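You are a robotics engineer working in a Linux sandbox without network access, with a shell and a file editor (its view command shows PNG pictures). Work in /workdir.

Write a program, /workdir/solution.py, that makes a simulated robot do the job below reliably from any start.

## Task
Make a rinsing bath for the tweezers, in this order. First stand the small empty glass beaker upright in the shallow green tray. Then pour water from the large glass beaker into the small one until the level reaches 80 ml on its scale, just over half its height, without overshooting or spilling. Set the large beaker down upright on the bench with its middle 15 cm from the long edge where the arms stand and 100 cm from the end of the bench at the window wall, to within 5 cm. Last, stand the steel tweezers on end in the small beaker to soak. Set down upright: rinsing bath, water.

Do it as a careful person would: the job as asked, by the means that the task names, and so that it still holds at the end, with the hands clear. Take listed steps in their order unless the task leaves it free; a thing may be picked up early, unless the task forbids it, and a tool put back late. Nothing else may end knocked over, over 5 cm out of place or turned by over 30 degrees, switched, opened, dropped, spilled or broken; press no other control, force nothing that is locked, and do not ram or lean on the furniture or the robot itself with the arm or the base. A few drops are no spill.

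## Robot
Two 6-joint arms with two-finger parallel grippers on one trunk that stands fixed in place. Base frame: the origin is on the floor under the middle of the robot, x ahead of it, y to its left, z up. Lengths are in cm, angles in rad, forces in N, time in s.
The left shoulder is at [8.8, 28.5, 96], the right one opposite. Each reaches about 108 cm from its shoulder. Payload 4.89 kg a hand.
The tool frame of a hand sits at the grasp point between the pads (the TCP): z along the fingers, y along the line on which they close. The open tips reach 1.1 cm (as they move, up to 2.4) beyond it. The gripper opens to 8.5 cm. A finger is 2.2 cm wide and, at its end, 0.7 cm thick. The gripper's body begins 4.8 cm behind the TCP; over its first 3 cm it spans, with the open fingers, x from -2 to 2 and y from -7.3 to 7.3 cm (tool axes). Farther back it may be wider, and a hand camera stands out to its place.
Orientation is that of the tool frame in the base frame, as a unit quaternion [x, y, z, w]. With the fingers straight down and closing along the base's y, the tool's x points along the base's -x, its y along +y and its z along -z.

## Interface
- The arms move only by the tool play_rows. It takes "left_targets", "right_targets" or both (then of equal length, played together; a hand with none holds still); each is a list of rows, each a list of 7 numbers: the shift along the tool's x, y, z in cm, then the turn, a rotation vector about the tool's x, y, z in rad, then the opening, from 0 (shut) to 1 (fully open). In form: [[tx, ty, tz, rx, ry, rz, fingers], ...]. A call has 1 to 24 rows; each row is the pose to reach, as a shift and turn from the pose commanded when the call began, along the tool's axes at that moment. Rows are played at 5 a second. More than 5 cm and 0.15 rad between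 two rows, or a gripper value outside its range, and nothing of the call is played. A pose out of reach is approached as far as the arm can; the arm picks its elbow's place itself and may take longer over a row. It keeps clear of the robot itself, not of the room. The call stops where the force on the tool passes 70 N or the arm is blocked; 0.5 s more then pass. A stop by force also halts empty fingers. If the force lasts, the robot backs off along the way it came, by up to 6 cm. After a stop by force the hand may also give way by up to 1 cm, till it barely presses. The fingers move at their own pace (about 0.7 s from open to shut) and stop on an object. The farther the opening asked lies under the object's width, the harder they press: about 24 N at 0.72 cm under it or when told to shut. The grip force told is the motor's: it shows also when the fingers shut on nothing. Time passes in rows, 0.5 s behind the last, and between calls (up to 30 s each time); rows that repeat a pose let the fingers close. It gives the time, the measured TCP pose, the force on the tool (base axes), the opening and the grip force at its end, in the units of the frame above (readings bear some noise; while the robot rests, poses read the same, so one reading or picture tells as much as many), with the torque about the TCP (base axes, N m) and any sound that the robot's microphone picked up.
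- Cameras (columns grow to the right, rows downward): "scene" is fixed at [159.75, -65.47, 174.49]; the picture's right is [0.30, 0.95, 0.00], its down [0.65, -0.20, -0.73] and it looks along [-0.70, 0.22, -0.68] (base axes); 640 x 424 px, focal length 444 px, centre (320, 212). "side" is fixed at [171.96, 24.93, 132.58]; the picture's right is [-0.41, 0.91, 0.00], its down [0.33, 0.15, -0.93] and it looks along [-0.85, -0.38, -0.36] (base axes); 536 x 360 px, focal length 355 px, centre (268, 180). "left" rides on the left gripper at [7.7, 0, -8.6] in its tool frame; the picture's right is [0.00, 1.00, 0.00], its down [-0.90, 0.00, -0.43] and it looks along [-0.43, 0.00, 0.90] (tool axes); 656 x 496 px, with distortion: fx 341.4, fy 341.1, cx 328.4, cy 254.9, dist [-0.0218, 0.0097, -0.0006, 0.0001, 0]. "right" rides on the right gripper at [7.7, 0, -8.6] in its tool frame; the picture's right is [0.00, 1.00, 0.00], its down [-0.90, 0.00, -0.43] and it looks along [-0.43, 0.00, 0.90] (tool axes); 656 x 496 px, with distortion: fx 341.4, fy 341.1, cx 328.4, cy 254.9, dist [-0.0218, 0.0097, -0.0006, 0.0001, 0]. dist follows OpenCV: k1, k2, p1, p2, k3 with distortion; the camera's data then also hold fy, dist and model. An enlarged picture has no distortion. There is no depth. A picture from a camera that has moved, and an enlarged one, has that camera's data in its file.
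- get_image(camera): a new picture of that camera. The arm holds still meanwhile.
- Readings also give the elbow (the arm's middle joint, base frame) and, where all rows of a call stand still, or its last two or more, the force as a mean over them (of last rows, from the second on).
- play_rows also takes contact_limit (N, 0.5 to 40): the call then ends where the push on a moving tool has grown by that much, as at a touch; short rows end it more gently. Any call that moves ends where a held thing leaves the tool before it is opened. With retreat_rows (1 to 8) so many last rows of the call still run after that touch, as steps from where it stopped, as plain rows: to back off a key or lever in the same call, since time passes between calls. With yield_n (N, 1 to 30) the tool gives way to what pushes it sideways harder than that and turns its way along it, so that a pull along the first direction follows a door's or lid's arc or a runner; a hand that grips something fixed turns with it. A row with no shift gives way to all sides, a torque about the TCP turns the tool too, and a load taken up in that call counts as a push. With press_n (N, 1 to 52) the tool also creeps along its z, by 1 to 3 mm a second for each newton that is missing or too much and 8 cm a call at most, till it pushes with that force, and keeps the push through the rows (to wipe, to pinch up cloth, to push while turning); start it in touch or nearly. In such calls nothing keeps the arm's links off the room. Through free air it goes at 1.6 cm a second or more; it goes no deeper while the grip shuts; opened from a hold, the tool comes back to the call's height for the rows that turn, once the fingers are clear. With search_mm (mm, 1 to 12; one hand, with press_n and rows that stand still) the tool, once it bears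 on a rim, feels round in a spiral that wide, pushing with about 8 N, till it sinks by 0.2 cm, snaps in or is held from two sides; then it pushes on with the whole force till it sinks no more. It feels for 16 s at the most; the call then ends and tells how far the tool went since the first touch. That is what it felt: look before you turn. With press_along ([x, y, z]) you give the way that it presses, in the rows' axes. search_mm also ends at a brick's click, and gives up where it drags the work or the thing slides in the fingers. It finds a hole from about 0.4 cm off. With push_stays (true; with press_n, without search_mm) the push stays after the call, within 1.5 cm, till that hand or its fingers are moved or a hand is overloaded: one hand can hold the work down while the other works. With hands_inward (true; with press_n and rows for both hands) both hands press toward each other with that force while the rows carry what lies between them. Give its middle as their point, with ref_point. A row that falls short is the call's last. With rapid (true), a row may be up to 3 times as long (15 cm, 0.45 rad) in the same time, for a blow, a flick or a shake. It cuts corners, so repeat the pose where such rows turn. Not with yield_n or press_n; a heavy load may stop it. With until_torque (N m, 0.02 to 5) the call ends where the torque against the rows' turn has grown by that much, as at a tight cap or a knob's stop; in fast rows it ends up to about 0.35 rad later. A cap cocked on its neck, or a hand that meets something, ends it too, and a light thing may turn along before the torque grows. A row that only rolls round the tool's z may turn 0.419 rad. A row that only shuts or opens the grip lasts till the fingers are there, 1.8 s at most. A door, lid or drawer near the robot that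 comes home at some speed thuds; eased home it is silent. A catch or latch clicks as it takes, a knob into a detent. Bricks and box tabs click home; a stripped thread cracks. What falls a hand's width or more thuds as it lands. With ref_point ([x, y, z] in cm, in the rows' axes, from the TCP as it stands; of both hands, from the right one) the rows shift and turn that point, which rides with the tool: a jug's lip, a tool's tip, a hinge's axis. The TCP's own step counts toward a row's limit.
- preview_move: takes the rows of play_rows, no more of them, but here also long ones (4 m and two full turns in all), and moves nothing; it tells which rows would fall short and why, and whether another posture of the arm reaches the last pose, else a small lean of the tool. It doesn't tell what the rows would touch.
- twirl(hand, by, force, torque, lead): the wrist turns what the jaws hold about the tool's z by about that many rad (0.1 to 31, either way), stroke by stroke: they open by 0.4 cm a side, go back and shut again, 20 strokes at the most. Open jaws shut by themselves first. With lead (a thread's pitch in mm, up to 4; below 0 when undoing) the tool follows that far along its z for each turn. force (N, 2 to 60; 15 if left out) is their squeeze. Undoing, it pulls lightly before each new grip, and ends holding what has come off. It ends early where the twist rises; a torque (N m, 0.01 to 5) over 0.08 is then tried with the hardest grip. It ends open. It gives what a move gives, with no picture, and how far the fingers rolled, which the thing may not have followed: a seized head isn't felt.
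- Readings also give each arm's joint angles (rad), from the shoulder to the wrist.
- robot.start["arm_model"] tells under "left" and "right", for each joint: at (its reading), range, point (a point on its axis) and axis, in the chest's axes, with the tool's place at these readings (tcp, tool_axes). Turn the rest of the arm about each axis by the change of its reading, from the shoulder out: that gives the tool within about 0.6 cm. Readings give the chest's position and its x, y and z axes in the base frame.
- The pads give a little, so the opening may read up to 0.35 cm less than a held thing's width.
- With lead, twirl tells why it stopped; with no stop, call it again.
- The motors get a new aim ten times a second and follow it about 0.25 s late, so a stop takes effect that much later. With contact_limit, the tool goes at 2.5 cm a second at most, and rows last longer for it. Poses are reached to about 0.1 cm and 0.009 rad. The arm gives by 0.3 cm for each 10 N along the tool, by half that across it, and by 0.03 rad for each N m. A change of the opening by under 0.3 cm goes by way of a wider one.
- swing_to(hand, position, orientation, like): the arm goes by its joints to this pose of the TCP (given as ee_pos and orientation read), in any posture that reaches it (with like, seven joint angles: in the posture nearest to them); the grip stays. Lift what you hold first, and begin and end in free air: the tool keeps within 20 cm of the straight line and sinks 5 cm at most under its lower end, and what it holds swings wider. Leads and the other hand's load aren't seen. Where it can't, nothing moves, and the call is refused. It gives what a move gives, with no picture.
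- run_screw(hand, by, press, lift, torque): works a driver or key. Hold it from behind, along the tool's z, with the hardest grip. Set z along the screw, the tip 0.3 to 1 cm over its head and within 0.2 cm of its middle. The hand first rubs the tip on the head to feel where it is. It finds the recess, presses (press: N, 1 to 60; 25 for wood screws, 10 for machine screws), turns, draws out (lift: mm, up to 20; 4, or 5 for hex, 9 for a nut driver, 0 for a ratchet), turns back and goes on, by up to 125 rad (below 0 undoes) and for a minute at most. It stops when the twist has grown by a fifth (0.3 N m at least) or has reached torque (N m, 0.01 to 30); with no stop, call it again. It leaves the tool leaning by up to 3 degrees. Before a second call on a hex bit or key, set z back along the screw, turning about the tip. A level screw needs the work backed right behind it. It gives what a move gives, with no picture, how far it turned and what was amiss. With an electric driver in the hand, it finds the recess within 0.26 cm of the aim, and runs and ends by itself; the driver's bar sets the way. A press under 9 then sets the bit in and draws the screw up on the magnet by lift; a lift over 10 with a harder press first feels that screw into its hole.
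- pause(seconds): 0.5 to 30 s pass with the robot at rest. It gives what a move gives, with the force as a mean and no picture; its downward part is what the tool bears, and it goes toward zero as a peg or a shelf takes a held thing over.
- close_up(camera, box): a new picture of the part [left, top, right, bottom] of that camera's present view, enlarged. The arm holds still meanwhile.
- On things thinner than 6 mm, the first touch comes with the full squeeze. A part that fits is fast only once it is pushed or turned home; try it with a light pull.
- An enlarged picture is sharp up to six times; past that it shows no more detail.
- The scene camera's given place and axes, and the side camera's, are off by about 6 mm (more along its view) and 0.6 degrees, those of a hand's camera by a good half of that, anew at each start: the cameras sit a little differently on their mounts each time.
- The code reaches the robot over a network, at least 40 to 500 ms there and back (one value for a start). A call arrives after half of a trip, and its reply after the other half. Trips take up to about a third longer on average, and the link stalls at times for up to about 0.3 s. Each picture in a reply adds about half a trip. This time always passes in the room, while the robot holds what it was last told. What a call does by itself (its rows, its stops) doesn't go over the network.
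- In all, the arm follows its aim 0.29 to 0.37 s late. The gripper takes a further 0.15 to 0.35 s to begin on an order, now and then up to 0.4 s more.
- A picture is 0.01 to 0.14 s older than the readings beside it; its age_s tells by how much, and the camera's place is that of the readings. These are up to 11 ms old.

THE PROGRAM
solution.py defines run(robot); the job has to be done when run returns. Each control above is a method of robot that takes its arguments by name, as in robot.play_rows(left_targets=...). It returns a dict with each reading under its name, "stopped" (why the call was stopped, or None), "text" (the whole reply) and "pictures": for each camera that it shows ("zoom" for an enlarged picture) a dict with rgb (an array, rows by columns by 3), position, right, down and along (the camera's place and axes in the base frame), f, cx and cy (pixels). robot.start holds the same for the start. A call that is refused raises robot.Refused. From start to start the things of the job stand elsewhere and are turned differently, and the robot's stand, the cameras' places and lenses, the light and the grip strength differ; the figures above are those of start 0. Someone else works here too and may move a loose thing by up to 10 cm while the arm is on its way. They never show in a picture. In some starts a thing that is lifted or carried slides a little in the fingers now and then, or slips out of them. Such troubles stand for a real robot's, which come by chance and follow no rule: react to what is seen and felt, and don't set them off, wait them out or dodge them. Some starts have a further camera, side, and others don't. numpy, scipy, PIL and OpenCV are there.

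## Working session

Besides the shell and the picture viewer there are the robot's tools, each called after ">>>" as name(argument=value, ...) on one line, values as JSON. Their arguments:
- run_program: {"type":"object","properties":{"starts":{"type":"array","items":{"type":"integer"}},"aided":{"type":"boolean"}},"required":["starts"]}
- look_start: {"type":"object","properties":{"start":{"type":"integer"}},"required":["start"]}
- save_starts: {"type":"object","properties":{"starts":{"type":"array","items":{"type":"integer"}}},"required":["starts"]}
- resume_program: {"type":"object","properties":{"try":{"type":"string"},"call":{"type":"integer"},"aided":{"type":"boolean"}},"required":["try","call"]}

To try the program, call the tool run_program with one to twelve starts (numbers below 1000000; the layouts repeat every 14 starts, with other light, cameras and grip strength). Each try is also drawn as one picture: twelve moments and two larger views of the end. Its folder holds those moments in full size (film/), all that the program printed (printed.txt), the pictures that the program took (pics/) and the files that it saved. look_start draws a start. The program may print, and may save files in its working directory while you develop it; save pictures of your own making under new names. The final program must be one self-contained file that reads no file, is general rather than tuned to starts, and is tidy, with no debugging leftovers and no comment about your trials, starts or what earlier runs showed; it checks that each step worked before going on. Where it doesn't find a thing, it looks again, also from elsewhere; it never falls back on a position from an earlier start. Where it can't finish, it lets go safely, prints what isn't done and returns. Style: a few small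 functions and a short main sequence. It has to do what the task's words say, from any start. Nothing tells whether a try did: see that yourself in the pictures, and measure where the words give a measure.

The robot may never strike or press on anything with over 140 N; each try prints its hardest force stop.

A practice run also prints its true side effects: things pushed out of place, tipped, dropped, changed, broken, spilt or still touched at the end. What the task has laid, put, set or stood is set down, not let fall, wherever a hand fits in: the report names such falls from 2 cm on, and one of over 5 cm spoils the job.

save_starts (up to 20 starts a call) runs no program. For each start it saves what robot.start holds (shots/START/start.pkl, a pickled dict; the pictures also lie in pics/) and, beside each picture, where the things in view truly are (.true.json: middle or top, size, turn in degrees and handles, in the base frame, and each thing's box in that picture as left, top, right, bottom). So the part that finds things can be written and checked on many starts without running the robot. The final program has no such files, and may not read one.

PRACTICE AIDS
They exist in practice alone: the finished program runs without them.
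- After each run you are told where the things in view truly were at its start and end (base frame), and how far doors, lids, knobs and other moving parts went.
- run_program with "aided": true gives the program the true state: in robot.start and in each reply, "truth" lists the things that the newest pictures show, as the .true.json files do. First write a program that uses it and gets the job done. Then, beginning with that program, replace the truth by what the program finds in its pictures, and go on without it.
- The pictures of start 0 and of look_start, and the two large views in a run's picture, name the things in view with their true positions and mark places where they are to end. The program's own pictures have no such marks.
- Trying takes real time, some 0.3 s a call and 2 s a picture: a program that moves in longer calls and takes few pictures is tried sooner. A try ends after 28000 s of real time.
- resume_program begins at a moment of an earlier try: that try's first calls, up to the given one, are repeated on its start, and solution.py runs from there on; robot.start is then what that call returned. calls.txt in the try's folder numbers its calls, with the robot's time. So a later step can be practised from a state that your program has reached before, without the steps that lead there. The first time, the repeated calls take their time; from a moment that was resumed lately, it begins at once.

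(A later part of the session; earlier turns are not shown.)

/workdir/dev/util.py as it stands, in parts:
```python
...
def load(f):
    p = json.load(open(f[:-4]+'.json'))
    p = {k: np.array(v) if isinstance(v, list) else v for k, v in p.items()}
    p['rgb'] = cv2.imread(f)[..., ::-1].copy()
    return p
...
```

>>> run_program(starts=[0,3,5,6,9,10,11,13])

```text
start 0: the program ran to its end; ended at 202 s after 130 calls; force stops 0; side effects: none; picture: runs/029_start0/film.png
truly, at the start (base frame, cm): small rinsing beaker middle [72.1, 36.2, 78.5], turned -121.0 degrees; good cell tray top [75.4, 1.9, 75.2], turned -168.0 degrees; water beaker middle [87.8, 20.9, 79.7], turned -86.0 degrees; bench back strip top [76.0, -50.0, 75.0], turned 90.0 degrees; steel tweezers middle [65.0, -39.6, 75.4], turned 77.0 degrees; good cell tray middle [75.4, 1.9, 76.3], turned -168.0 degrees; tweezers leg middle [65.7, -38.5, 75.4], turned to -0.0 degrees (shut 0.0, open 5.0); sponge middle [77.0, 47.0, 76.6]
truly, at the end (base frame, cm): small rinsing beaker middle [75.5, 1.9, 78.9], turned -120.0 degrees; good cell tray top [75.4, 1.9, 75.2], turned -169.0 degrees; water beaker middle [87.8, 20.9, 79.7], turned -86.0 degrees; bench back strip top [76.0, -50.0, 75.0], turned 90.0 degrees; steel tweezers middle [75.8, 2.8, 80.7], turned 45.0 degrees; sponge middle [77.0, 47.0, 76.6]
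truly, parts that move: tweezers leg turns from 0 (shut) to 5 (open) degrees: -0 at the start, -0 to 4.8 on the way, -0 at the end; glue gun trigger turns from 0 (shut) to 20 (open) degrees: -0 at the start, -0 to -0 on the way, -0 at the end; sliding cell contact slides from 0 (shut) to 15 (open) mm: 0 at the start, 0 to 0 on the way, 0 at the end; load test key slides from 0 (shut) to 3 (open) mm: -0 at the start, -0 to -0 on the way, -0 at the end; power strip switch turns from -12 (shut) to 12 (open) degrees: 12 at the start, 12 to 12 on the way, 12 at the end
True

start 3: the program ran to its end; ended at 254 s after 189 calls; force stops 1, the hardest at 70 N; side effects: none; picture: runs/029_start3/film.png
truly, at the start (base frame, cm): small rinsing beaker middle [47.4, 20.8, 78.5], turned -84.0 degrees; good cell tray top [59.0, -10.9, 75.2], turned -27.0 degrees; water beaker middle [58.4, 16.9, 79.7], turned -162.0 degrees; bench back strip top [51.0, -60.0, 75.0], turned 90.0 degrees; steel tweezers middle [46.2, -53.4, 75.4], turned 25.0 degrees; blue sponge bowl middle [65.2, 32.0, 78.4], turned 90.0 degrees; sliding cell contact middle [76.2, 20.3, 78.5], slid to 0.0 (shut 0.0, open 1.5); good cell tray middle [59.0, -10.9, 76.3], turned -27.0 degrees; sponge middle [52.0, 37.0, 76.6]; load test key middle [80.2, 19.0, 77.8], slid to -0.0 (shut 0.0, open 0.3); cell tester middle [78.2, 15.7, 77.1], turned 90.0 degrees
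truly, at the end (base frame, cm): small rinsing beaker middle [58.7, -10.9, 78.9], turned -80.0 degrees; good cell tray top [59.0, -10.9, 75.2], turned -27.0 degrees; water beaker middle [58.4, 16.9, 79.7], turned -162.0 degrees; bench back strip top [51.0, -60.0, 75.0], turned 90.0 degrees; steel tweezers middle [59.6, -10.5, 81.2], turned 32.0 degrees; sponge middle [52.0, 37.0, 76.6]; blue sponge bowl middle [65.2, 32.0, 78.4], turned 90.0 degrees; mint pen cup middle [69.5, -50.5, 79.6], turned 90.0 degrees; glue gun middle [75.7, -66.7, 76.3], turned 82.0 degrees; glue gun trigger middle [75.6, -66.2, 76.3], turned to -0.0 degrees (shut 0.0, open 20.0); lithium cell middle [78.0, 38.6, 76.3], turned -180.0 degrees; lithium cell middle [78.0, 36.0, 76.3], turned -180.0 degrees; untested cell tray middle [78.0, 36.0, 76.1], turned 90.0 degrees; aluminium heat sink middle [69.5, -39.5, 76.4], turned 102.0 degrees; lithium cell middle [78.0, 33.4, 76.3], turned 180.0 degrees; lithium cell middle [78.0, 30.8, 76.3], turned 180.0 degrees
truly, parts that move: sliding cell contact slides from 0 (shut) to 15 (open) mm: 0 at the start, 0 to 0 on the way, 0 at the end; load test key slides from 0 (shut) to 3 (open) mm: -0 at the start, -0 to -0 on the way, -0 at the end; tweezers leg turns from 0 (shut) to 5 (open) degrees: -0 at the start, -0 to 3.8 on the way, 0 at the end; glue gun trigger turns from 0 (shut) to 20 (open) degrees: -0 at the start, -0 to -0 on the way, -0 at the end; power strip switch turns from -12 (shut) to 12 (open) degrees: 12 at the start, 12 to 12 on the way, 12 at the end
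Trying to stand the tweezers in the bath: the right arm stopped: stopped in row 2 (right hand): the force on the tool passed its limit at 70 N (the readings are from after the stop); the commanded pose is now the measured one.
True

start 5: the program ran to its end; ended at 276 s after 192 calls; force stops 0; side effects: none; picture: runs/029_start5/film.png
truly, at the start (base frame, cm): small rinsing beaker middle [42.1, 18.4, 78.5], turned -105.0 degrees; good cell tray top [50.4, -7.5, 75.2], turned -62.0 degrees; water beaker middle [52.7, 12.1, 79.7], turned 2.0 degrees; bench back strip top [51.0, -65.0, 75.0], turned 90.0 degrees; steel tweezers middle [45.5, -61.4, 75.4], turned -77.0 degrees; blue sponge bowl middle [65.2, 27.0, 78.4], turned 90.0 degrees; sliding cell contact middle [76.2, 15.3, 78.5], slid to 0.0 (shut 0.0, open 1.5); sponge middle [52.0, 32.0, 76.6]; good cell tray middle [50.4, -7.5, 76.3], turned -62.0 degrees; load test key middle [80.2, 14.0, 77.8], slid to -0.0 (shut 0.0, open 0.3); cell tester middle [78.2, 10.8, 77.1], turned 90.0 degrees; aluminium heat sink middle [69.5, -44.5, 76.4], turned 102.0 degrees; iron plug middle [80.5, -29.5, 79.6], turned 90.0 degrees; lithium cell middle [78.0, 23.2, 76.3], turned -180.0 degrees; lithium cell middle [78.0, 25.8, 76.3], turned -180.0 degrees; mint pen cup middle [69.5, -55.5, 79.6], turned 90.0 degrees
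truly, at the end (base frame, cm): small rinsing beaker middle [49.9, -7.5, 78.9], turned -101.0 degrees; good cell tray top [50.4, -7.5, 75.2], turned -62.0 degrees; water beaker middle [52.7, 12.1, 79.7], turned 2.0 degrees; bench back strip top [51.0, -65.0, 75.0], turned 90.0 degrees; steel tweezers middle [50.8, -7.1, 81.2], turned 27.0 degrees; bench rag middle [50.6, 51.3, 75.3], its own corners [[57.6, 43.8, 75.3], [57.9, 57.8, 75.3], [44.1, 58.6, 75.5], [43.7, 44.6, 75.3]], 100% lying open; sponge middle [52.0, 32.0, 76.6]; mint pen cup middle [69.5, -55.5, 79.6], turned 90.0 degrees; blue sponge bowl middle [65.2, 27.0, 78.4], turned 90.0 degrees; glue gun middle [75.8, -71.6, 76.3], turned 82.0 degrees; aluminium heat sink middle [69.5, -44.5, 76.4], turned 102.0 degrees; glue gun trigger middle [75.6, -71.2, 76.3], turned to -0.0 degrees (shut 0.0, open 20.0); lithium cell middle [78.0, 36.2, 76.3], turned -180.0 degrees; lithium cell middle [78.0, 33.6, 76.3], turned -180.0 degrees; lithium cell middle [78.0, 31.0, 76.3], turned -180.0 degrees
truly, parts that move: sliding cell contact slides from 0 (shut) to 15 (open) mm: 0 at the start, 0 to 0 on the way, 0 at the end; load test key slides from 0 (shut) to 3 (open) mm: -0 at the start, -0 to -0 on the way, -0 at the end; tweezers leg turns from 0 (shut) to 5 (open) degrees: -0 at the start, -0 to 4.2 on the way, 0.1 at the end; glue gun trigger turns from 0 (shut) to 20 (open) degrees: -0 at the start, -0 to -0 on the way, -0 at the end; power strip switch turns from -12 (shut) to 12 (open) degrees: 12 at the start, 12 to 12 on the way, 12 at the end
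Trying to stand the tweezers in the bath: the fingers missed the tweezers.
True

start 6: the program ran to its end; ended at 347 s after 201 calls; force stops 0; side effects: none; picture: runs/029_start6/film.png
truly, at the start (base frame, cm): small rinsing beaker middle [35.8, 21.2, 78.5], turned -97.0 degrees; good cell tray top [37.7, -14.5, 75.2], turned 18.0 degrees; water beaker middle [46.1, 13.2, 79.7], turned 90.0 degrees; bench back strip top [46.0, -65.0, 75.0], turned 90.0 degrees; steel tweezers middle [38.3, -51.9, 75.4], turned 29.0 degrees; blue sponge bowl middle [60.2, 27.0, 78.4], turned 90.0 degrees; sponge middle [47.0, 32.0, 76.6]; sliding cell contact middle [71.2, 15.3, 78.5], slid to 0.0 (shut 0.0, open 1.5); iron plug middle [75.5, -29.5, 79.6], turned 90.0 degrees; lithium cell middle [73.0, 23.2, 76.3], turned -180.0 degrees; load test key middle [75.2, 14.0, 77.8], slid to -0.0 (shut 0.0, open 0.3); aluminium heat sink middle [64.5, -44.5, 76.4], turned 102.0 degrees; lithium cell middle [73.0, 25.8, 76.3], turned -180.0 degrees; lithium cell middle [73.0, 28.4, 76.3], turned -180.0 degrees; cell tester middle [73.2, 10.8, 77.1], turned 90.0 degrees; lithium cell middle [73.0, 31.0, 76.3], turned -180.0 degrees
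truly, at the end (base frame, cm): small rinsing beaker middle [37.7, -14.4, 78.9], turned -97.0 degrees; good cell tray top [37.7, -14.5, 75.2], turned 18.0 degrees; water beaker middle [46.1, 13.2, 79.7], turned 90.0 degrees; bench back strip top [46.0, -65.0, 75.0], turned 90.0 degrees; steel tweezers middle [38.7, -14.4, 80.8], turned 33.0 degrees; mint pen cup middle [64.5, -55.5, 79.6], turned 90.0 degrees; bench rag middle [45.6, 51.3, 75.3], its own corners [[52.6, 43.8, 75.3], [52.9, 57.8, 75.3], [39.1, 58.6, 75.5], [38.7, 44.6, 75.3]], 100% lying open; sponge middle [47.0, 32.0, 76.6]; blue sponge bowl middle [60.2, 27.0, 78.4], turned 90.0 degrees; glue gun middle [70.8, -71.6, 76.3], turned 82.0 degrees; glue gun trigger middle [70.6, -71.2, 76.3], turned to -0.0 degrees (shut 0.0, open 20.0); aluminium heat sink middle [64.5, -44.5, 76.4], turned 102.0 degrees; lithium cell middle [73.0, 38.8, 76.3], turned -180.0 degrees; lithium cell middle [73.0, 36.2, 76.3], turned -180.0 degrees; lithium cell middle [73.0, 33.6, 76.3], turned -180.0 degrees; lithium cell middle [73.0, 31.0, 76.3], turned -180.0 degrees
truly, parts that move: sliding cell contact slides from 0 (shut) to 15 (open) mm: 0 at the start, 0 to 0 on the way, 0 at the end; load test key slides from 0 (shut) to 3 (open) mm: -0 at the start, -0 to -0 on the way, -0 at the end; tweezers leg turns from 0 (shut) to 5 (open) degrees: -0 at the start, -0 to 2.6 on the way, -0 at the end; glue gun trigger turns from 0 (shut) to 20 (open) degrees: -0 at the start, -0 to -0 on the way, -0 at the end; power strip switch turns from -12 (shut) to 12 (open) degrees: 12 at the start, 12 to 12 on the way, 12 at the end
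Trying to stand the tweezers in the bath: the right hand fell short of its aim.
True

start 9: the program ran to its end; ended at 282 s after 194 calls; force stops 0; side effects: none; picture: runs/029_start9/film.png
truly, at the start (base frame, cm): small rinsing beaker middle [49.1, 18.7, 78.5], turned 147.0 degrees; good cell tray top [32.8, -7.0, 75.2], turned 122.0 degrees; water beaker middle [44.4, 9.0, 79.7], turned 179.0 degrees; bench back strip top [41.0, -55.0, 75.0], turned 90.0 degrees; steel tweezers middle [34.6, -25.6, 75.4], turned -83.0 degrees; blue sponge bowl middle [55.2, 37.0, 78.4], turned 90.0 degrees; sliding cell contact middle [66.2, 25.3, 78.5], slid to 0.0 (shut 0.0, open 1.5); sponge middle [42.0, 42.0, 76.6]; iron plug middle [70.5, -19.5, 79.6], turned 90.0 degrees; load test key middle [70.2, 24.0, 77.8], slid to -0.0 (shut 0.0, open 0.3); lithium cell middle [68.0, 33.2, 76.3], turned 180.0 degrees; lithium cell middle [68.0, 35.8, 76.3], turned 180.0 degrees; cell tester middle [68.2, 20.7, 77.1], turned 90.0 degrees; lithium cell middle [68.0, 38.4, 76.3], turned 180.0 degrees; aluminium heat sink middle [59.5, -34.5, 76.4], turned 102.0 degrees; lithium cell middle [68.0, 41.0, 76.3], turned -180.0 degrees
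truly, at the end (base frame, cm): small rinsing beaker middle [33.0, -6.8, 78.9], turned 147.0 degrees; good cell tray top [32.8, -7.0, 75.2], turned 122.0 degrees; water beaker middle [44.4, 9.0, 79.7], turned 179.0 degrees; bench back strip top [41.0, -55.0, 75.0], turned 90.0 degrees; steel tweezers middle [33.9, -6.5, 80.8], turned 37.0 degrees; blue sponge bowl middle [55.2, 37.0, 78.4], turned 90.0 degrees; sponge middle [42.0, 42.0, 76.6]; glue gun middle [65.7, -61.7, 76.3], turned 82.0 degrees; mint pen cup middle [59.5, -45.5, 79.6], turned 90.0 degrees; glue gun trigger middle [65.6, -61.2, 76.3], turned to -0.0 degrees (shut 0.0, open 20.0); lithium cell middle [68.0, 46.2, 76.3], turned 180.0 degrees; lithium cell middle [68.0, 43.6, 76.3], turned -180.0 degrees; lithium cell middle [68.0, 41.0, 76.3], turned -180.0 degrees; lithium cell middle [68.0, 38.4, 76.3], turned 180.0 degrees; untested cell tray middle [68.0, 41.0, 76.1], turned 90.0 degrees; lithium cell middle [68.0, 35.8, 76.3], turned 180.0 degrees
truly, parts that move: sliding cell contact slides from 0 (shut) to 15 (open) mm: 0 at the start, 0 to 0 on the way, 0 at the end; load test key slides from 0 (shut) to 3 (open) mm: -0 at the start, -0 to -0 on the way, -0 at the end; power strip switch turns from -12 (shut) to 12 (open) degrees: 12 at the start, 12 to 12 on the way, 12 at the end; tweezers leg turns from 0 (shut) to 5 (open) degrees: -0 at the start, -0 to 4.1 on the way, -0 at the end; glue gun trigger turns from 0 (shut) to 20 (open) degrees: -0 at the start, -0 to -0 on the way, -0 at the end
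Trying to stand the tweezers in the bath: the load has slipped out of the right hand.
True

start 10: the program ran to its end; ended at 225 s after 157 calls; force stops 0; side effects: none; picture: runs/029_start10/film.png
truly, at the start (base frame, cm): small rinsing beaker middle [43.1, 23.5, 78.5], turned 45.0 degrees; good cell tray top [43.8, -4.7, 75.2], turned 34.0 degrees; water beaker middle [46.9, 10.8, 79.7], turned -148.0 degrees; bench back strip top [51.0, -60.0, 75.0], turned 90.0 degrees; steel tweezers middle [61.9, -35.3, 75.4], turned 101.0 degrees; blue sponge bowl middle [65.2, 32.0, 78.4], turned 90.0 degrees; sponge middle [52.0, 37.0, 76.6]; lithium cell middle [78.0, 38.6, 76.3], turned -180.0 degrees; lithium cell middle [78.0, 36.0, 76.3], turned -180.0 degrees; lithium cell middle [78.0, 41.2, 76.3], turned 180.0 degrees; lithium cell middle [78.0, 33.4, 76.3], turned 180.0 degrees; lithium cell middle [78.0, 43.8, 76.3], turned -180.0 degrees; untested cell tray middle [78.0, 36.0, 76.1], turned 90.0 degrees; lithium cell middle [78.0, 30.8, 76.3], turned 180.0 degrees; lithium cell middle [78.0, 28.2, 76.3], turned 180.0 degrees; sliding cell contact middle [76.2, 20.3, 78.5], slid to 0.0 (shut 0.0, open 1.5)
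truly, at the end (base frame, cm): small rinsing beaker middle [43.6, -4.6, 78.9], turned 49.0 degrees; good cell tray top [43.8, -4.7, 75.2], turned 34.0 degrees; water beaker middle [46.9, 10.8, 79.7], turned -148.0 degrees; bench back strip top [51.0, -60.0, 75.0], turned 90.0 degrees; steel tweezers middle [44.1, -3.6, 80.8], turned 51.0 degrees; sponge middle [52.0, 37.0, 76.6]; bench rag middle [50.7, 56.3, 75.3], its own corners [[57.6, 48.8, 75.3], [58.0, 62.8, 75.3], [44.1, 63.5, 75.5], [43.7, 49.6, 75.3]], 100% lying open; blue sponge bowl middle [65.2, 32.0, 78.4], turned 90.0 degrees; mint pen cup middle [69.5, -50.5, 79.6], turned 90.0 degrees; glue gun middle [75.7, -66.7, 76.3], turned 82.0 degrees; glue gun trigger middle [75.6, -66.2, 76.3], turned to -0.0 degrees (shut 0.0, open 20.0); lithium cell middle [78.0, 43.8, 76.3], turned -180.0 degrees; lithium cell middle [78.0, 41.2, 76.3], turned 180.0 degrees; lithium cell middle [78.0, 38.6, 76.3], turned -180.0 degrees; lithium cell middle [78.0, 36.0, 76.3], turned -180.0 degrees; untested cell tray middle [78.0, 36.0, 76.1], turned 90.0 degrees
truly, parts that move: sliding cell contact slides from 0 (shut) to 15 (open) mm: 0 at the start, 0 to 0 on the way, 0 at the end; tweezers leg turns from 0 (shut) to 5 (open) degrees: -0 at the start, -0 to 4.8 on the way, -0 at the end; power strip switch turns from -12 (shut) to 12 (open) degrees: 12 at the start, 12 to 12 on the way, 12 at the end; glue gun trigger turns from 0 (shut) to 20 (open) degrees: -0 at the start, -0 to -0 on the way, -0 at the end; load test key slides from 0 (shut) to 3 (open) mm: -0 at the start, -0 to -0 on the way, -0 at the end
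Trying to stand the small beaker in the tray: the small beaker is not where it was seen.
True

start 11: the program ran to its end; ended at 586 s after 356 calls; force stops 0; side effects: none; picture: runs/029_start11/film.png
truly, at the start (base frame, cm): small rinsing beaker middle [32.1, 19.6, 78.5], turned -1.0 degrees; good cell tray top [41.2, -6.5, 75.2], turned 54.0 degrees; water beaker middle [36.0, 10.3, 79.7], turned 131.0 degrees; bench back strip top [41.0, -60.0, 75.0], turned 90.0 degrees; steel tweezers middle [41.3, -54.9, 75.4], turned -72.0 degrees; sliding cell contact middle [66.2, 20.3, 78.5], slid to 0.0 (shut 0.0, open 1.5); load test key middle [70.2, 19.0, 77.8], slid to -0.0 (shut 0.0, open 0.3); blue sponge bowl middle [55.2, 32.0, 78.4], turned 90.0 degrees; cell tester middle [68.2, 15.7, 77.1], turned 90.0 degrees; lithium cell middle [68.0, 28.2, 76.3], turned 180.0 degrees; lithium cell middle [68.0, 30.8, 76.3], turned 180.0 degrees; iron plug middle [70.5, -24.5, 79.6], turned 90.0 degrees; lithium cell middle [68.0, 33.4, 76.3], turned 180.0 degrees; lithium cell middle [68.0, 36.0, 76.3], turned -180.0 degrees; untested cell tray middle [68.0, 36.0, 76.1], turned 90.0 degrees; pen middle [79.0, 17.0, 75.5], turned 102.0 degrees
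truly, at the end (base frame, cm): small rinsing beaker middle [41.0, -6.5, 78.9], turned 0.0 degrees; good cell tray top [41.2, -6.5, 75.2], turned 54.0 degrees; water beaker middle [36.0, 10.3, 79.7], turned 131.0 degrees; bench back strip top [41.0, -60.0, 75.0], turned 90.0 degrees; steel tweezers middle [45.0, 3.7, 75.6], turned -37.0 degrees; mint pen cup middle [59.5, -50.5, 79.6], turned 90.0 degrees; blue sponge bowl middle [55.2, 32.0, 78.4], turned 90.0 degrees; sponge middle [42.0, 37.0, 76.6]; glue gun middle [65.7, -66.7, 76.3], turned 82.0 degrees; glue gun trigger middle [65.6, -66.2, 76.3], turned to -0.0 degrees (shut 0.0, open 20.0); lithium cell middle [68.0, 43.8, 76.3], turned -180.0 degrees; lithium cell middle [68.0, 41.2, 76.3], turned 180.0 degrees; lithium cell middle [68.0, 38.6, 76.3], turned -180.0 degrees; bench rag middle [40.7, 56.3, 75.3], its own corners [[47.6, 48.8, 75.3], [48.0, 62.8, 75.3], [34.1, 63.5, 75.5], [33.7, 49.6, 75.3]], 100% lying open; lithium cell middle [68.0, 36.0, 76.3], turned -180.0 degrees; untested cell tray middle [68.0, 36.0, 76.1], turned 90.0 degrees
truly, parts that move: sliding cell contact slides from 0 (shut) to 15 (open) mm: 0 at the start, 0 to 0 on the way, 0 at the end; load test key slides from 0 (shut) to 3 (open) mm: -0 at the start, -0 to -0 on the way, -0 at the end; power strip switch turns from -12 (shut) to 12 (open) degrees: 12 at the start, 12 to 12 on the way, 12 at the end; tweezers leg turns from 0 (shut) to 5 (open) degrees: -0 at the start, -0 to 2.9 on the way, -0 at the end; glue gun trigger turns from 0 (shut) to 20 (open) degrees: -0 at the start, -0 to -0 on the way, -0 at the end
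Trying to stand the tweezers in the bath: the right arm stopped: stopped in row 2 (right hand): the held thing left the tool; the commanded pose is now the measured one.
Trying to stand the tweezers in the bath: the load has slipped out of the right hand.
Trying to stand the tweezers in the bath: the tweezers are not in sight.
Trying to stand the tweezers in the bath: the right arm stopped: stopped in row 2 (right hand): the held thing left the tool; the commanded pose is now the measured one.
Trying to stand the tweezers in the bath: the tweezers are not in sight.
Trying to stand the tweezers in the bath: the tweezers are not in sight.
Trying to stand the tweezers in the bath: the tweezers are not in sight.
Trying to stand the tweezers in the bath: the tweezers are not in sight.
Trying to stand the tweezers in the bath: the tweezers are not in sight.
False

start 13: the program ran to its end; ended at 729 s after 437 calls; force stops 0; side effects: tweezers was dropped, not set down; picture: runs/029_start13/film.png
truly, at the start (base frame, cm): small rinsing beaker middle [43.1, 19.9, 78.5], turned -11.0 degrees; good cell tray top [42.7, -12.7, 75.2], turned -73.0 degrees; water beaker middle [43.0, 8.9, 79.7], turned 82.0 degrees; bench back strip top [46.0, -65.0, 75.0], turned 90.0 degrees; steel tweezers middle [43.8, -38.7, 75.4], turned 162.0 degrees; sliding cell contact middle [71.2, 15.3, 78.5], slid to 0.0 (shut 0.0, open 1.5); blue sponge bowl middle [60.2, 27.0, 78.4], turned 90.0 degrees; load test key middle [75.2, 14.0, 77.8], slid to -0.0 (shut 0.0, open 0.3); lithium cell middle [73.0, 23.2, 76.3], turned 180.0 degrees; lithium cell middle [73.0, 25.8, 76.3], turned 180.0 degrees; cell tester middle [73.2, 10.7, 77.1], turned 90.0 degrees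; lithium cell middle [73.0, 28.4, 76.3], turned 180.0 degrees; lithium cell middle [73.0, 31.0, 76.3], turned -180.0 degrees; untested cell tray middle [73.0, 31.0, 76.1], turned 90.0 degrees; lithium cell middle [73.0, 33.6, 76.3], turned -180.0 degrees; sponge middle [47.0, 32.0, 76.6]
truly, at the end (base frame, cm): small rinsing beaker middle [42.6, -12.4, 78.9], turned -43.0 degrees; good cell tray top [42.6, -12.4, 75.2], turned -75.0 degrees; water beaker middle [43.0, 8.9, 79.7], turned 82.0 degrees; bench back strip top [46.0, -65.0, 75.0], turned 90.0 degrees; steel tweezers middle [44.0, -22.5, 76.5], turned 105.0 degrees; mint pen cup middle [64.5, -55.5, 79.6], turned 90.0 degrees; bench rag middle [45.7, 51.3, 75.3], its own corners [[52.6, 43.8, 75.3], [53.0, 57.8, 75.3], [39.1, 58.5, 75.5], [38.7, 44.6, 75.3]], 100% lying open; sponge middle [47.0, 32.0, 76.6]; blue sponge bowl middle [60.2, 27.0, 78.4], turned 90.0 degrees; glue gun middle [70.7, -71.7, 76.3], turned 82.0 degrees; glue gun trigger middle [70.6, -71.2, 76.3], turned to -0.0 degrees (shut 0.0, open 20.0); aluminium heat sink middle [64.5, -44.5, 76.4], turned 102.0 degrees; lithium cell middle [73.0, 38.8, 76.3], turned -180.0 degrees; lithium cell middle [73.0, 36.2, 76.3], turned 180.0 degrees; lithium cell middle [73.0, 33.6, 76.3], turned -180.0 degrees; lithium cell middle [73.0, 31.0, 76.3], turned -180.0 degrees
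truly, parts that move: sliding cell contact slides from 0 (shut) to 15 (open) mm: 0 at the start, 0 to 0 on the way, 0 at the end; load test key slides from 0 (shut) to 3 (open) mm: -0 at the start, -0 to -0 on the way, -0 at the end; tweezers leg turns from 0 (shut) to 5 (open) degrees: -0 at the start, -0 to 4.8 on the way, -0 at the end; glue gun trigger turns from 0 (shut) to 20 (open) degrees: -0 at the start, -0 to -0 on the way, -0 at the end; power strip switch turns from -12 (shut) to 12 (open) degrees: 12 at the start, 12 to 12 on the way, 12 at the end
Trying to stand the tweezers in the bath: the fingers missed the tweezers.
Trying to stand the tweezers in the bath: the fingers missed the tweezers.
Trying to stand the tweezers in the bath: the load has slipped out of the right hand.
Trying to stand the tweezers in the bath: the hand met something over the tweezers.
Trying to stand the tweezers in the bath: the hand met something over the tweezers.
Trying to stand the tweezers in the bath: the tweezers are not in sight.
Trying to stand the tweezers in the bath: the hand met something over the tweezers.
Trying to stand the tweezers in the bath: the hand met something over the tweezers.
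Trying to stand the tweezers in the bath: the hand met something over the tweezers.
False
```

```bash
cd /workdir; for s in 0 3 5 6 9 10; do echo "== $s"; sed -n '/MODE/,$p' runs/029_start$s/debug.txt | grep -v "room\|preview\|near\|blocked\|chose 0\|measure\| tray \| bath \[" | cut -c1-140; done
```

```text
== 0
 88  124.9 MODE 2
 97  133.7 tweezers [ 65.25 -39.55] 76.0 0.75 True
101  141.0 tweezers [ 65.2 -39.5] 77.0 0.74 True
103  147.2 tweezers [ 65.2 -39.5] 77.0 0.73 True
105  154.3    stopped stopped in row 13 (right hand): the force on the tool changed by as much as was asked; the
105  154.3 touch -0.19 turn -1.0
107  158.3 pinch 0.37
117  175.9 hold right [-0.    0.05  0.  ] 0.0 0.43 unmoved 0.43  gap 0.37
120  186.0    stopped stopped in row 5 (right hand): the force on the tool changed by as much as was asked; the 
120  186.0 dip 0.46
130  201.7 END
== 3
 84  101.8 MODE 0
 92  108.0 tweezers [ 46.4 -53.6] 24.0 0.79 True
 96  114.3 tweezers [ 46.25 -53.65] 25.0 0.77 True
 98  120.1 tweezers [ 46.35 -53.6 ] 25.0 0.75 True
100  125.8    stopped stopped in row 13 (right hand): the force on the tool changed by as much as was asked; the
100  125.8 touch -0.19 turn -1.0
102  129.1 pinch 0.38
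103  131.6    stopped stopped in row 10 (right hand): the held thing left the tool; the commanded pose is now th
103  131.6 SETBACK the load has slipped out of the right hand
120  145.9 tweezers [ 47.9 -53.6] 24.0 0.88 False
124  152.3 tweezers [ 47.9  -53.65] 22.0 0.93 False
126  158.1 tweezers [ 47.8 -53.7] 22.0 0.92 False
128  164.0    stopped stopped in row 13 (right hand): the force on the tool changed by as much as was asked; the
128  164.0 touch -0.21 turn 2.0
130  167.1    stopped stopped in row 2 (right hand): the force on the tool passed its limit at 70 N (the reading
156  193.3 tweezers [ 47.15 -52.25] 32.0 0.9 False
160  199.6 tweezers [ 47.05 -52.3 ] 32.0 0.92 False
162  205.3 tweezers [ 47.   -52.35] 32.0 0.92 False
164  211.0    stopped stopped in row 12 (right hand): the force on the tool changed by as much as was asked; the
164  211.0 touch -0.2 turn 0.0
166  214.5 pinch 0.78
176  229.7 hold right [ 0.25 -0.3   0.05] 2.29 0.48 unmoved 0.46  gap 0.78
179  239.1    stopped stopped in row 6 (right hand): the force on the tool changed by as much as was asked; the 
179  239.1 dip 0.15
189  253.4 END
== 5
 84  105.1 MODE 0
 92  111.3 tweezers [ 45.35 -61.3 ] 284.0 0.62 True
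 96  120.0 tweezers [ 45.35 -61.45] 282.0 0.7 True
 98  125.8 tweezers [ 45.35 -61.45] 282.0 0.7 True
100  131.9    stopped stopped in row 13 (right hand): the force on the tool changed by as much as was asked; the
100  131.9 touch -0.22 turn 2.0
102  135.3 pinch 0.34
104  141.4 SETBACK the load has slipped out of the right hand
121  157.7 tweezers [ 49.55 -61.  ] 288.0 0.84 False
125  166.0 tweezers [ 49.65 -61.25] 289.0 0.91 False
127  171.8 tweezers [ 49.6 -61.1] 289.0 0.89 False
129  177.7    stopped stopped in row 12 (right hand): the force on the tool changed by as much as was asked; the
129  177.7 touch -0.19 turn -1.0
131  181.3 pinch 0.0
131  181.3 SETBACK the fingers missed the tweezers
158  210.3 tweezers [ 51.05 -60.7 ] 288.0 0.88 False
162  218.9 tweezers [ 51.1 -60.8] 289.0 0.9 False
164  224.7 tweezers [ 51.05 -60.7 ] 289.0 0.88 False
166  230.8    stopped stopped in row 13 (right hand): the force on the tool changed by as much as was asked; the
166  230.8 touch -0.19 turn -1.0
168  234.4 pinch 0.8
179  252.6 hold right [0.05 0.   0.  ] 2.29 0.47 unmoved 0.48  gap 0.8
182  262.1    stopped stopped in row 6 (right hand): the force on the tool changed by as much as was asked; the 
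182  262.1 dip 0.2
192  275.9 END
== 6
 85  136.6 MODE 0
 93  145.3 tweezers [ 38.4  -52.15] 28.0 0.72 True
 98  155.2 tweezers [ 38.45 -52.05] 29.0 0.64 True
100  161.9 tweezers [ 38.45 -52.1 ] 28.0 0.69 True
102  169.1    stopped stopped in row 13 (right hand): the force on the tool changed by as much as was asked; the
102  169.1 touch -0.19 turn 0.0
104  173.4 pinch 0.39
120  200.1 tweezers [ 46.95 -54.25] 24.0 0.85 False
124  208.1 tweezers [ 47.   -54.25] 25.0 0.92 False
126  214.7 tweezers [ 46.85 -54.3 ] 25.0 0.91 False
128  221.9    stopped stopped in row 13 (right hand): the force on the tool changed by as much as was asked; the
128  221.9 touch -0.18 turn -1.0
130  226.2 pinch 0.8
139  229.7 chose 3
141  238.4    text right hand out of reach, approached as far as the arm can: row 10 (row 10: the arm would meet the robot's body; short by 
141  238.4 SETBACK the right hand fell short of its aim
144  241.4    stopped stopped in row 7 (right hand): the held thing left the tool; the commanded pose is now the
144  241.4    text heard: thud
167  271.1 tweezers [ 45.15 -36.25] 16.0 0.72 True
171  278.9 tweezers [ 44.95 -36.35] 15.0 0.71 True
173  285.4 tweezers [ 45.   -36.35] 15.0 0.71 True
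175  292.8    stopped stopped in row 13 (right hand): the force on the tool changed by as much as was asked; the
175  292.8 touch -0.18 turn 1.0
177  296.4 pinch 0.37
187  315.7 hold right [-0.05  0.3   0.  ] -0.57 0.56 unmoved 0.56  gap 0.37
190  326.3    stopped stopped in row 5 (right hand): the force on the tool changed by as much as was asked; the 
190  326.3 dip 0.35
201  346.7 END
== 9
 85  103.8 MODE 0
 93  110.8 tweezers [ 34.45 -25.5 ] 276.0 0.72 True
 97  119.7 tweezers [ 34.4 -25.6] 277.0 0.73 True
 99  125.5 tweezers [ 34.4 -25.6] 277.0 0.72 True
101  131.6    stopped stopped in row 12 (right hand): the force on the tool changed by as much as was asked; the
101  131.6 touch -0.17 turn -1.0
103  135.3 pinch 0.33
120  159.4 tweezers [ 42.1  -25.35] 276.0 0.89 False
124  168.3 tweezers [ 42.   -25.25] 277.0 0.9 False
126  174.2 tweezers [ 42.  -25.2] 277.0 0.89 False
128  180.4    stopped stopped in row 12 (right hand): the force on the tool changed by as much as was asked; the
128  180.4 touch -0.19 turn -1.0
130  183.9 pinch 0.81
134  187.0 chose 1
136  194.1    stopped stopped in row 20 (right hand): the held thing left the tool; the commanded pose is now th
136  194.1 SETBACK the load has slipped out of the right hand
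161  220.0 tweezers [ 35.95 -15.45] 24.0 0.77 True
165  226.6 tweezers [ 36.   -15.55] 22.0 0.75 True
167  232.1 tweezers [ 36.   -15.55] 22.0 0.75 True
169  238.2    stopped stopped in row 13 (right hand): the force on the tool changed by as much as was asked; the
169  238.2 touch -0.2 turn 2.0
171  241.6 pinch 0.36
181  257.7 hold right [-0.05  0.    0.  ] -0.86 0.76 unmoved 0.77  gap 0.36
184  267.2    stopped stopped in row 5 (right hand): the force on the tool changed by as much as was asked; the 
184  267.2 dip 0.34
194  282.1 END
== 10
111  151.5 MODE 2
120  159.1 tweezers [ 62.3  -35.35] 100.0 0.74 True
124  165.9 tweezers [ 62.1  -35.15] 101.0 0.7 True
126  171.9 tweezers [ 62.1  -35.15] 101.0 0.69 True
128  178.6    stopped stopped in row 13 (right hand): the force on the tool changed by as much as was asked; the
128  178.6 touch -0.19 turn -1.0
130  181.7 pinch 0.36
136  184.9 chose 2
144  199.5 hold right [ 0.15 -0.3   0.25] -9.17 0.47 unmoved 0.08 SLID gap 0.36
147  208.8    stopped stopped in row 2 (right hand): the force on the tool changed by as much as was asked; the 
147  208.8 dip 0.82
157  224.2 END
```

```bash
cd /workdir; for s in 11 13; do echo "== $s"; sed -n '/MODE/,$p' runs/029_start$s/debug.txt | grep -v "room\|preview\|near\|blocked\|chose 0\|measure\| tray \| bath \[" | cut -c1-140; done
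```

```text
== 11
 86  134.1 MODE 0
 94  143.3 tweezers [ 41.05 -54.95] 288.0 0.58 True
 98  153.7 tweezers [ 41.05 -55.15] 287.0 0.67 True
100  160.2 tweezers [ 41.05 -55.2 ] 287.0 0.66 True
102  167.6    stopped stopped in row 13 (right hand): the force on the tool changed by as much as was asked; the
102  167.6 touch -0.19 turn 1.0
104  171.8 pinch 0.38
120  199.7 tweezers [ 40.75 -54.95] 292.0 0.81 False
124  209.6 tweezers [ 40.65 -55.  ] 291.0 0.89 False
126  216.3 tweezers [ 40.6  -54.85] 291.0 0.87 False
128  223.7    stopped stopped in row 12 (right hand): the force on the tool changed by as much as was asked; the
128  223.7 touch -0.21 turn 1.0
130  227.6    stopped stopped in row 2 (right hand): the held thing left the tool; the commanded pose is now the
156  264.5 tweezers [ 41.8  -54.35] 292.0 0.81 False
160  274.1 tweezers [ 41.8  -54.45] 294.0 0.9 False
162  280.8 tweezers [ 41.75 -54.35] 294.0 0.89 False
164  288.1    stopped stopped in row 12 (right hand): the force on the tool changed by as much as was asked; the
164  288.1 touch -0.2 turn -2.0
166  292.1 pinch 0.77
170  304.4    stopped stopped in row 24 (right hand): the held thing left the tool; the commanded pose is now th
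170  304.4    text heard: thud
170  304.4 SETBACK the load has slipped out of the right hand
194  337.6 tweezers [41.65 -9.35] 180.0 0.28 False
194  337.6 SETBACK the tweezers are not in sight
218  374.0 tweezers [43.75  1.8 ] 332.0 0.81 False
219  374.0 chose 10
222  382.1 tweezers [43.65  1.75] 335.0 0.91 False
224  388.5 tweezers [43.55  1.8 ] 335.0 0.89 False
226  395.5    stopped stopped in row 12 (right hand): the force on the tool changed by as much as was asked; the
226  395.5 touch -0.19 turn -12.0
228  399.4    stopped stopped in row 2 (right hand): the held thing left the tool; the commanded pose is now the
254  436.8 tweezers [41.5  -9.35] 180.0 0.22 False
254  436.8 SETBACK the tweezers are not in sight
277  471.1 tweezers [ 62.35 -70.6 ] 256.0 0.3 False
277  471.1 SETBACK the tweezers are not in sight
300  504.2 tweezers [ 62.5 -70.1] 256.0 0.3 True
300  504.2 SETBACK the tweezers are not in sight
324  540.0 tweezers [ 62.5 -70.1] 256.0 0.31 True
324  540.0 SETBACK the tweezers are not in sight
347  574.0 tweezers [ 62.5 -70.4] 256.0 0.28 False
347  574.0 SETBACK the tweezers are not in sight
356  583.4 END
== 13
 88  143.6 MODE 1
 96  152.6 tweezers [ 43.95 -38.5 ] 160.0 0.75 True
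121  152.6 chose 12
124  172.7 tweezers [ 43.85 -38.5 ] 162.0 0.75 True
126  179.2 tweezers [ 43.85 -38.5 ] 162.0 0.73 True
128  186.6    stopped stopped in row 13 (right hand): the force on the tool changed by as much as was asked; the
128  186.6 touch -0.21 turn -11.0
130  190.7 pinch 0.33
146  219.3 tweezers [ 47.4 -36.7] 156.0 0.86 False
150  227.9 tweezers [ 47.3  -36.65] 156.0 0.92 False
152  234.5 tweezers [ 47.4  -36.65] 156.0 0.91 False
154  241.6    stopped stopped in row 12 (right hand): the force on the tool changed by as much as was asked; the
154  241.6 touch -0.19 turn 0.0
156  245.3 pinch 0.03
156  245.3 SETBACK the fingers missed the tweezers
182  284.5 tweezers [ 47.85 -35.65] 148.0 0.87 False
186  293.0 tweezers [ 48.   -35.75] 147.0 0.91 False
188  299.5 tweezers [ 48.  -35.7] 147.0 0.91 False
190  306.7    stopped stopped in row 14 (right hand): the force on the tool changed by as much as was asked; the
190  306.7 touch -0.21 turn 1.0
192  311.1 pinch 0.01
192  311.1 SETBACK the fingers missed the tweezers
218  351.1 tweezers [ 48.75 -34.9 ] 140.0 0.84 False
222  358.3 tweezers [ 48.65 -34.8 ] 140.0 0.92 False
224  364.9 tweezers [ 48.75 -34.85] 140.0 0.91 False
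226  371.9    stopped stopped in row 12 (right hand): the force on the tool changed by as much as was asked; the
226  371.9 touch -0.19 turn 0.0
228  376.2 pinch 0.78
232  386.0    stopped stopped in row 14 (right hand): the held thing left the tool; the commanded pose is now th
232  386.0    text heard: thud, thud
232  386.0 SETBACK the load has slipped out of the right hand
258  424.1 tweezers [ 44.1 -22.1] 104.0 0.85 False
259  424.1 chose 4
262  432.1 tweezers [ 43.7 -21.4] 105.0 0.8 False
264  438.9 tweezers [ 43.75 -21.4 ] 103.0 0.75 False
265  442.5    stopped stopped in row 6 (right hand): the force on the tool changed by as much as was asked; the 
265  442.5 SETBACK the hand met something over the tweezers
292  482.3 tweezers [ 43.8  -20.65] 100.0 0.74 False
293  482.3 chose 4
296  491.0 tweezers [ 43.75 -21.65] 104.0 0.84 False
298  497.7 tweezers [ 43.6 -20.2] 105.0 0.75 False
299  501.1    stopped stopped in row 5 (right hand): the force on the tool changed by as much as was asked; the 
299  501.1 SETBACK the hand met something over the tweezers
326  541.0 tweezers [ 63.   -43.65] 104.0 0.28 True
326  541.0 SETBACK the tweezers are not in sight
350  576.4 tweezers [ 43.95 -20.95] 100.0 0.77 False
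351  576.4 chose 4
354  585.3 tweezers [ 43.8 -21.6] 104.0 0.82 False
356  592.0 tweezers [ 43.6 -20.3] 105.0 0.77 False
357  595.6    stopped stopped in row 5 (right hand): the force on the tool changed by as much as was asked; the 
357  595.6 SETBACK the hand met something over the tweezers
383  633.5 tweezers [ 43.95 -20.95] 104.0 0.78 False
384  633.5 chose 4
387  642.4 tweezers [ 43.6 -21.6] 106.0 0.83 False
389  649.2 tweezers [ 43.45 -20.5 ] 106.0 0.77 False
390  652.8    stopped stopped in row 6 (right hand): the force on the tool changed by as much as was asked; the 
390  652.8 SETBACK the hand met something over the tweezers
418  695.0 tweezers [ 43.8  -20.65] 100.0 0.74 False
419  695.0 chose 2
422  703.7 tweezers [ 43.75 -21.9 ] 105.0 0.83 False
424  710.4 tweezers [ 43.55 -20.7 ] 106.0 0.79 False
425  713.9    stopped stopped in row 5 (right hand): the force on the tool changed by as much as was asked; the 
425  713.9 SETBACK the hand met something over the tweezers
437  726.0 END
```

```bash
cd /workdir; cat dev/pm.py; python3 - <<'E'
import pickle
for s in (3,5,6,0):
    P=pickle.load(open(f'/workdir/runs/029_start{s}/pics.pkl','rb'))
    print(s,[(p['n'],p['camera'][0]) for p in P if p['n']>110])
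E
python3 dev/pm.py 2 900 029_start3:176 029_start5:179 029_start6:187 029_start0:117
```

```text
#!/usr/bin/env python3
"""pm.py cols width run:n,n,n ... ; a trailing r turns a picture upright"""
import sys, pickle, cv2, numpy as np
cols, w = int(sys.argv[1]), int(sys.argv[2]); ims=[]
for a in sys.argv[3:]:
    run, ns = a.split(':'); P = pickle.load(open(f'/workdir/runs/{run}/pics.pkl','rb'))
    for n in ns.split(','):
        k = int(n.rstrip('r'))
        p = P[k] if k < 0 else min(P, key=lambda p: abs(p['n']-k))
        im = p['pic']['rgb'][...,::-1]
        if n.endswith('r'): im = im[::-1,::-1]
        im = cv2.resize(im,(w,int(w*.756)),interpolation=cv2.INTER_AREA).copy()
        cv2.putText(im,f"{run[4:]} {p['n']} {p['camera']}",(3,12),0,0.4,(0,255,255),1); ims.append(im)
while len(ims)%cols: ims.append(np.zeros_like(ims[0]))
cv2.imwrite('/workdir/v/a.png',np.vstack([np.hstack(ims[i:i+cols]) for i in range(0,len(ims),cols)]))
3 [(116, 'r'), (120, 'r'), (124, 'r'), (126, 'r'), (142, 'l'), (146, 'l'), (152, 'r'), (156, 'r'), (160, 'r'), (162, 'r'), (174, 'l'), (176, 'l'), (182, 'l')]
5 [(117, 'r'), (121, 'r'), (125, 'r'), (127, 'r'), (143, 'l'), (147, 'l'), (154, 'r'), (158, 'r'), (162, 'r'), (164, 'r'), (177, 'l'), (179, 'l'), (185, 'l')]
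6 [(116, 'r'), (120, 'r'), (124, 'r'), (126, 'r'), (153, 'l'), (157, 'l'), (163, 'r'), (167, 'r'), (171, 'r'), (173, 'r'), (185, 'l'), (187, 'l'), (193, 'l')]
0 [(115, 'l'), (117, 'l'), (123, 'l')]
```

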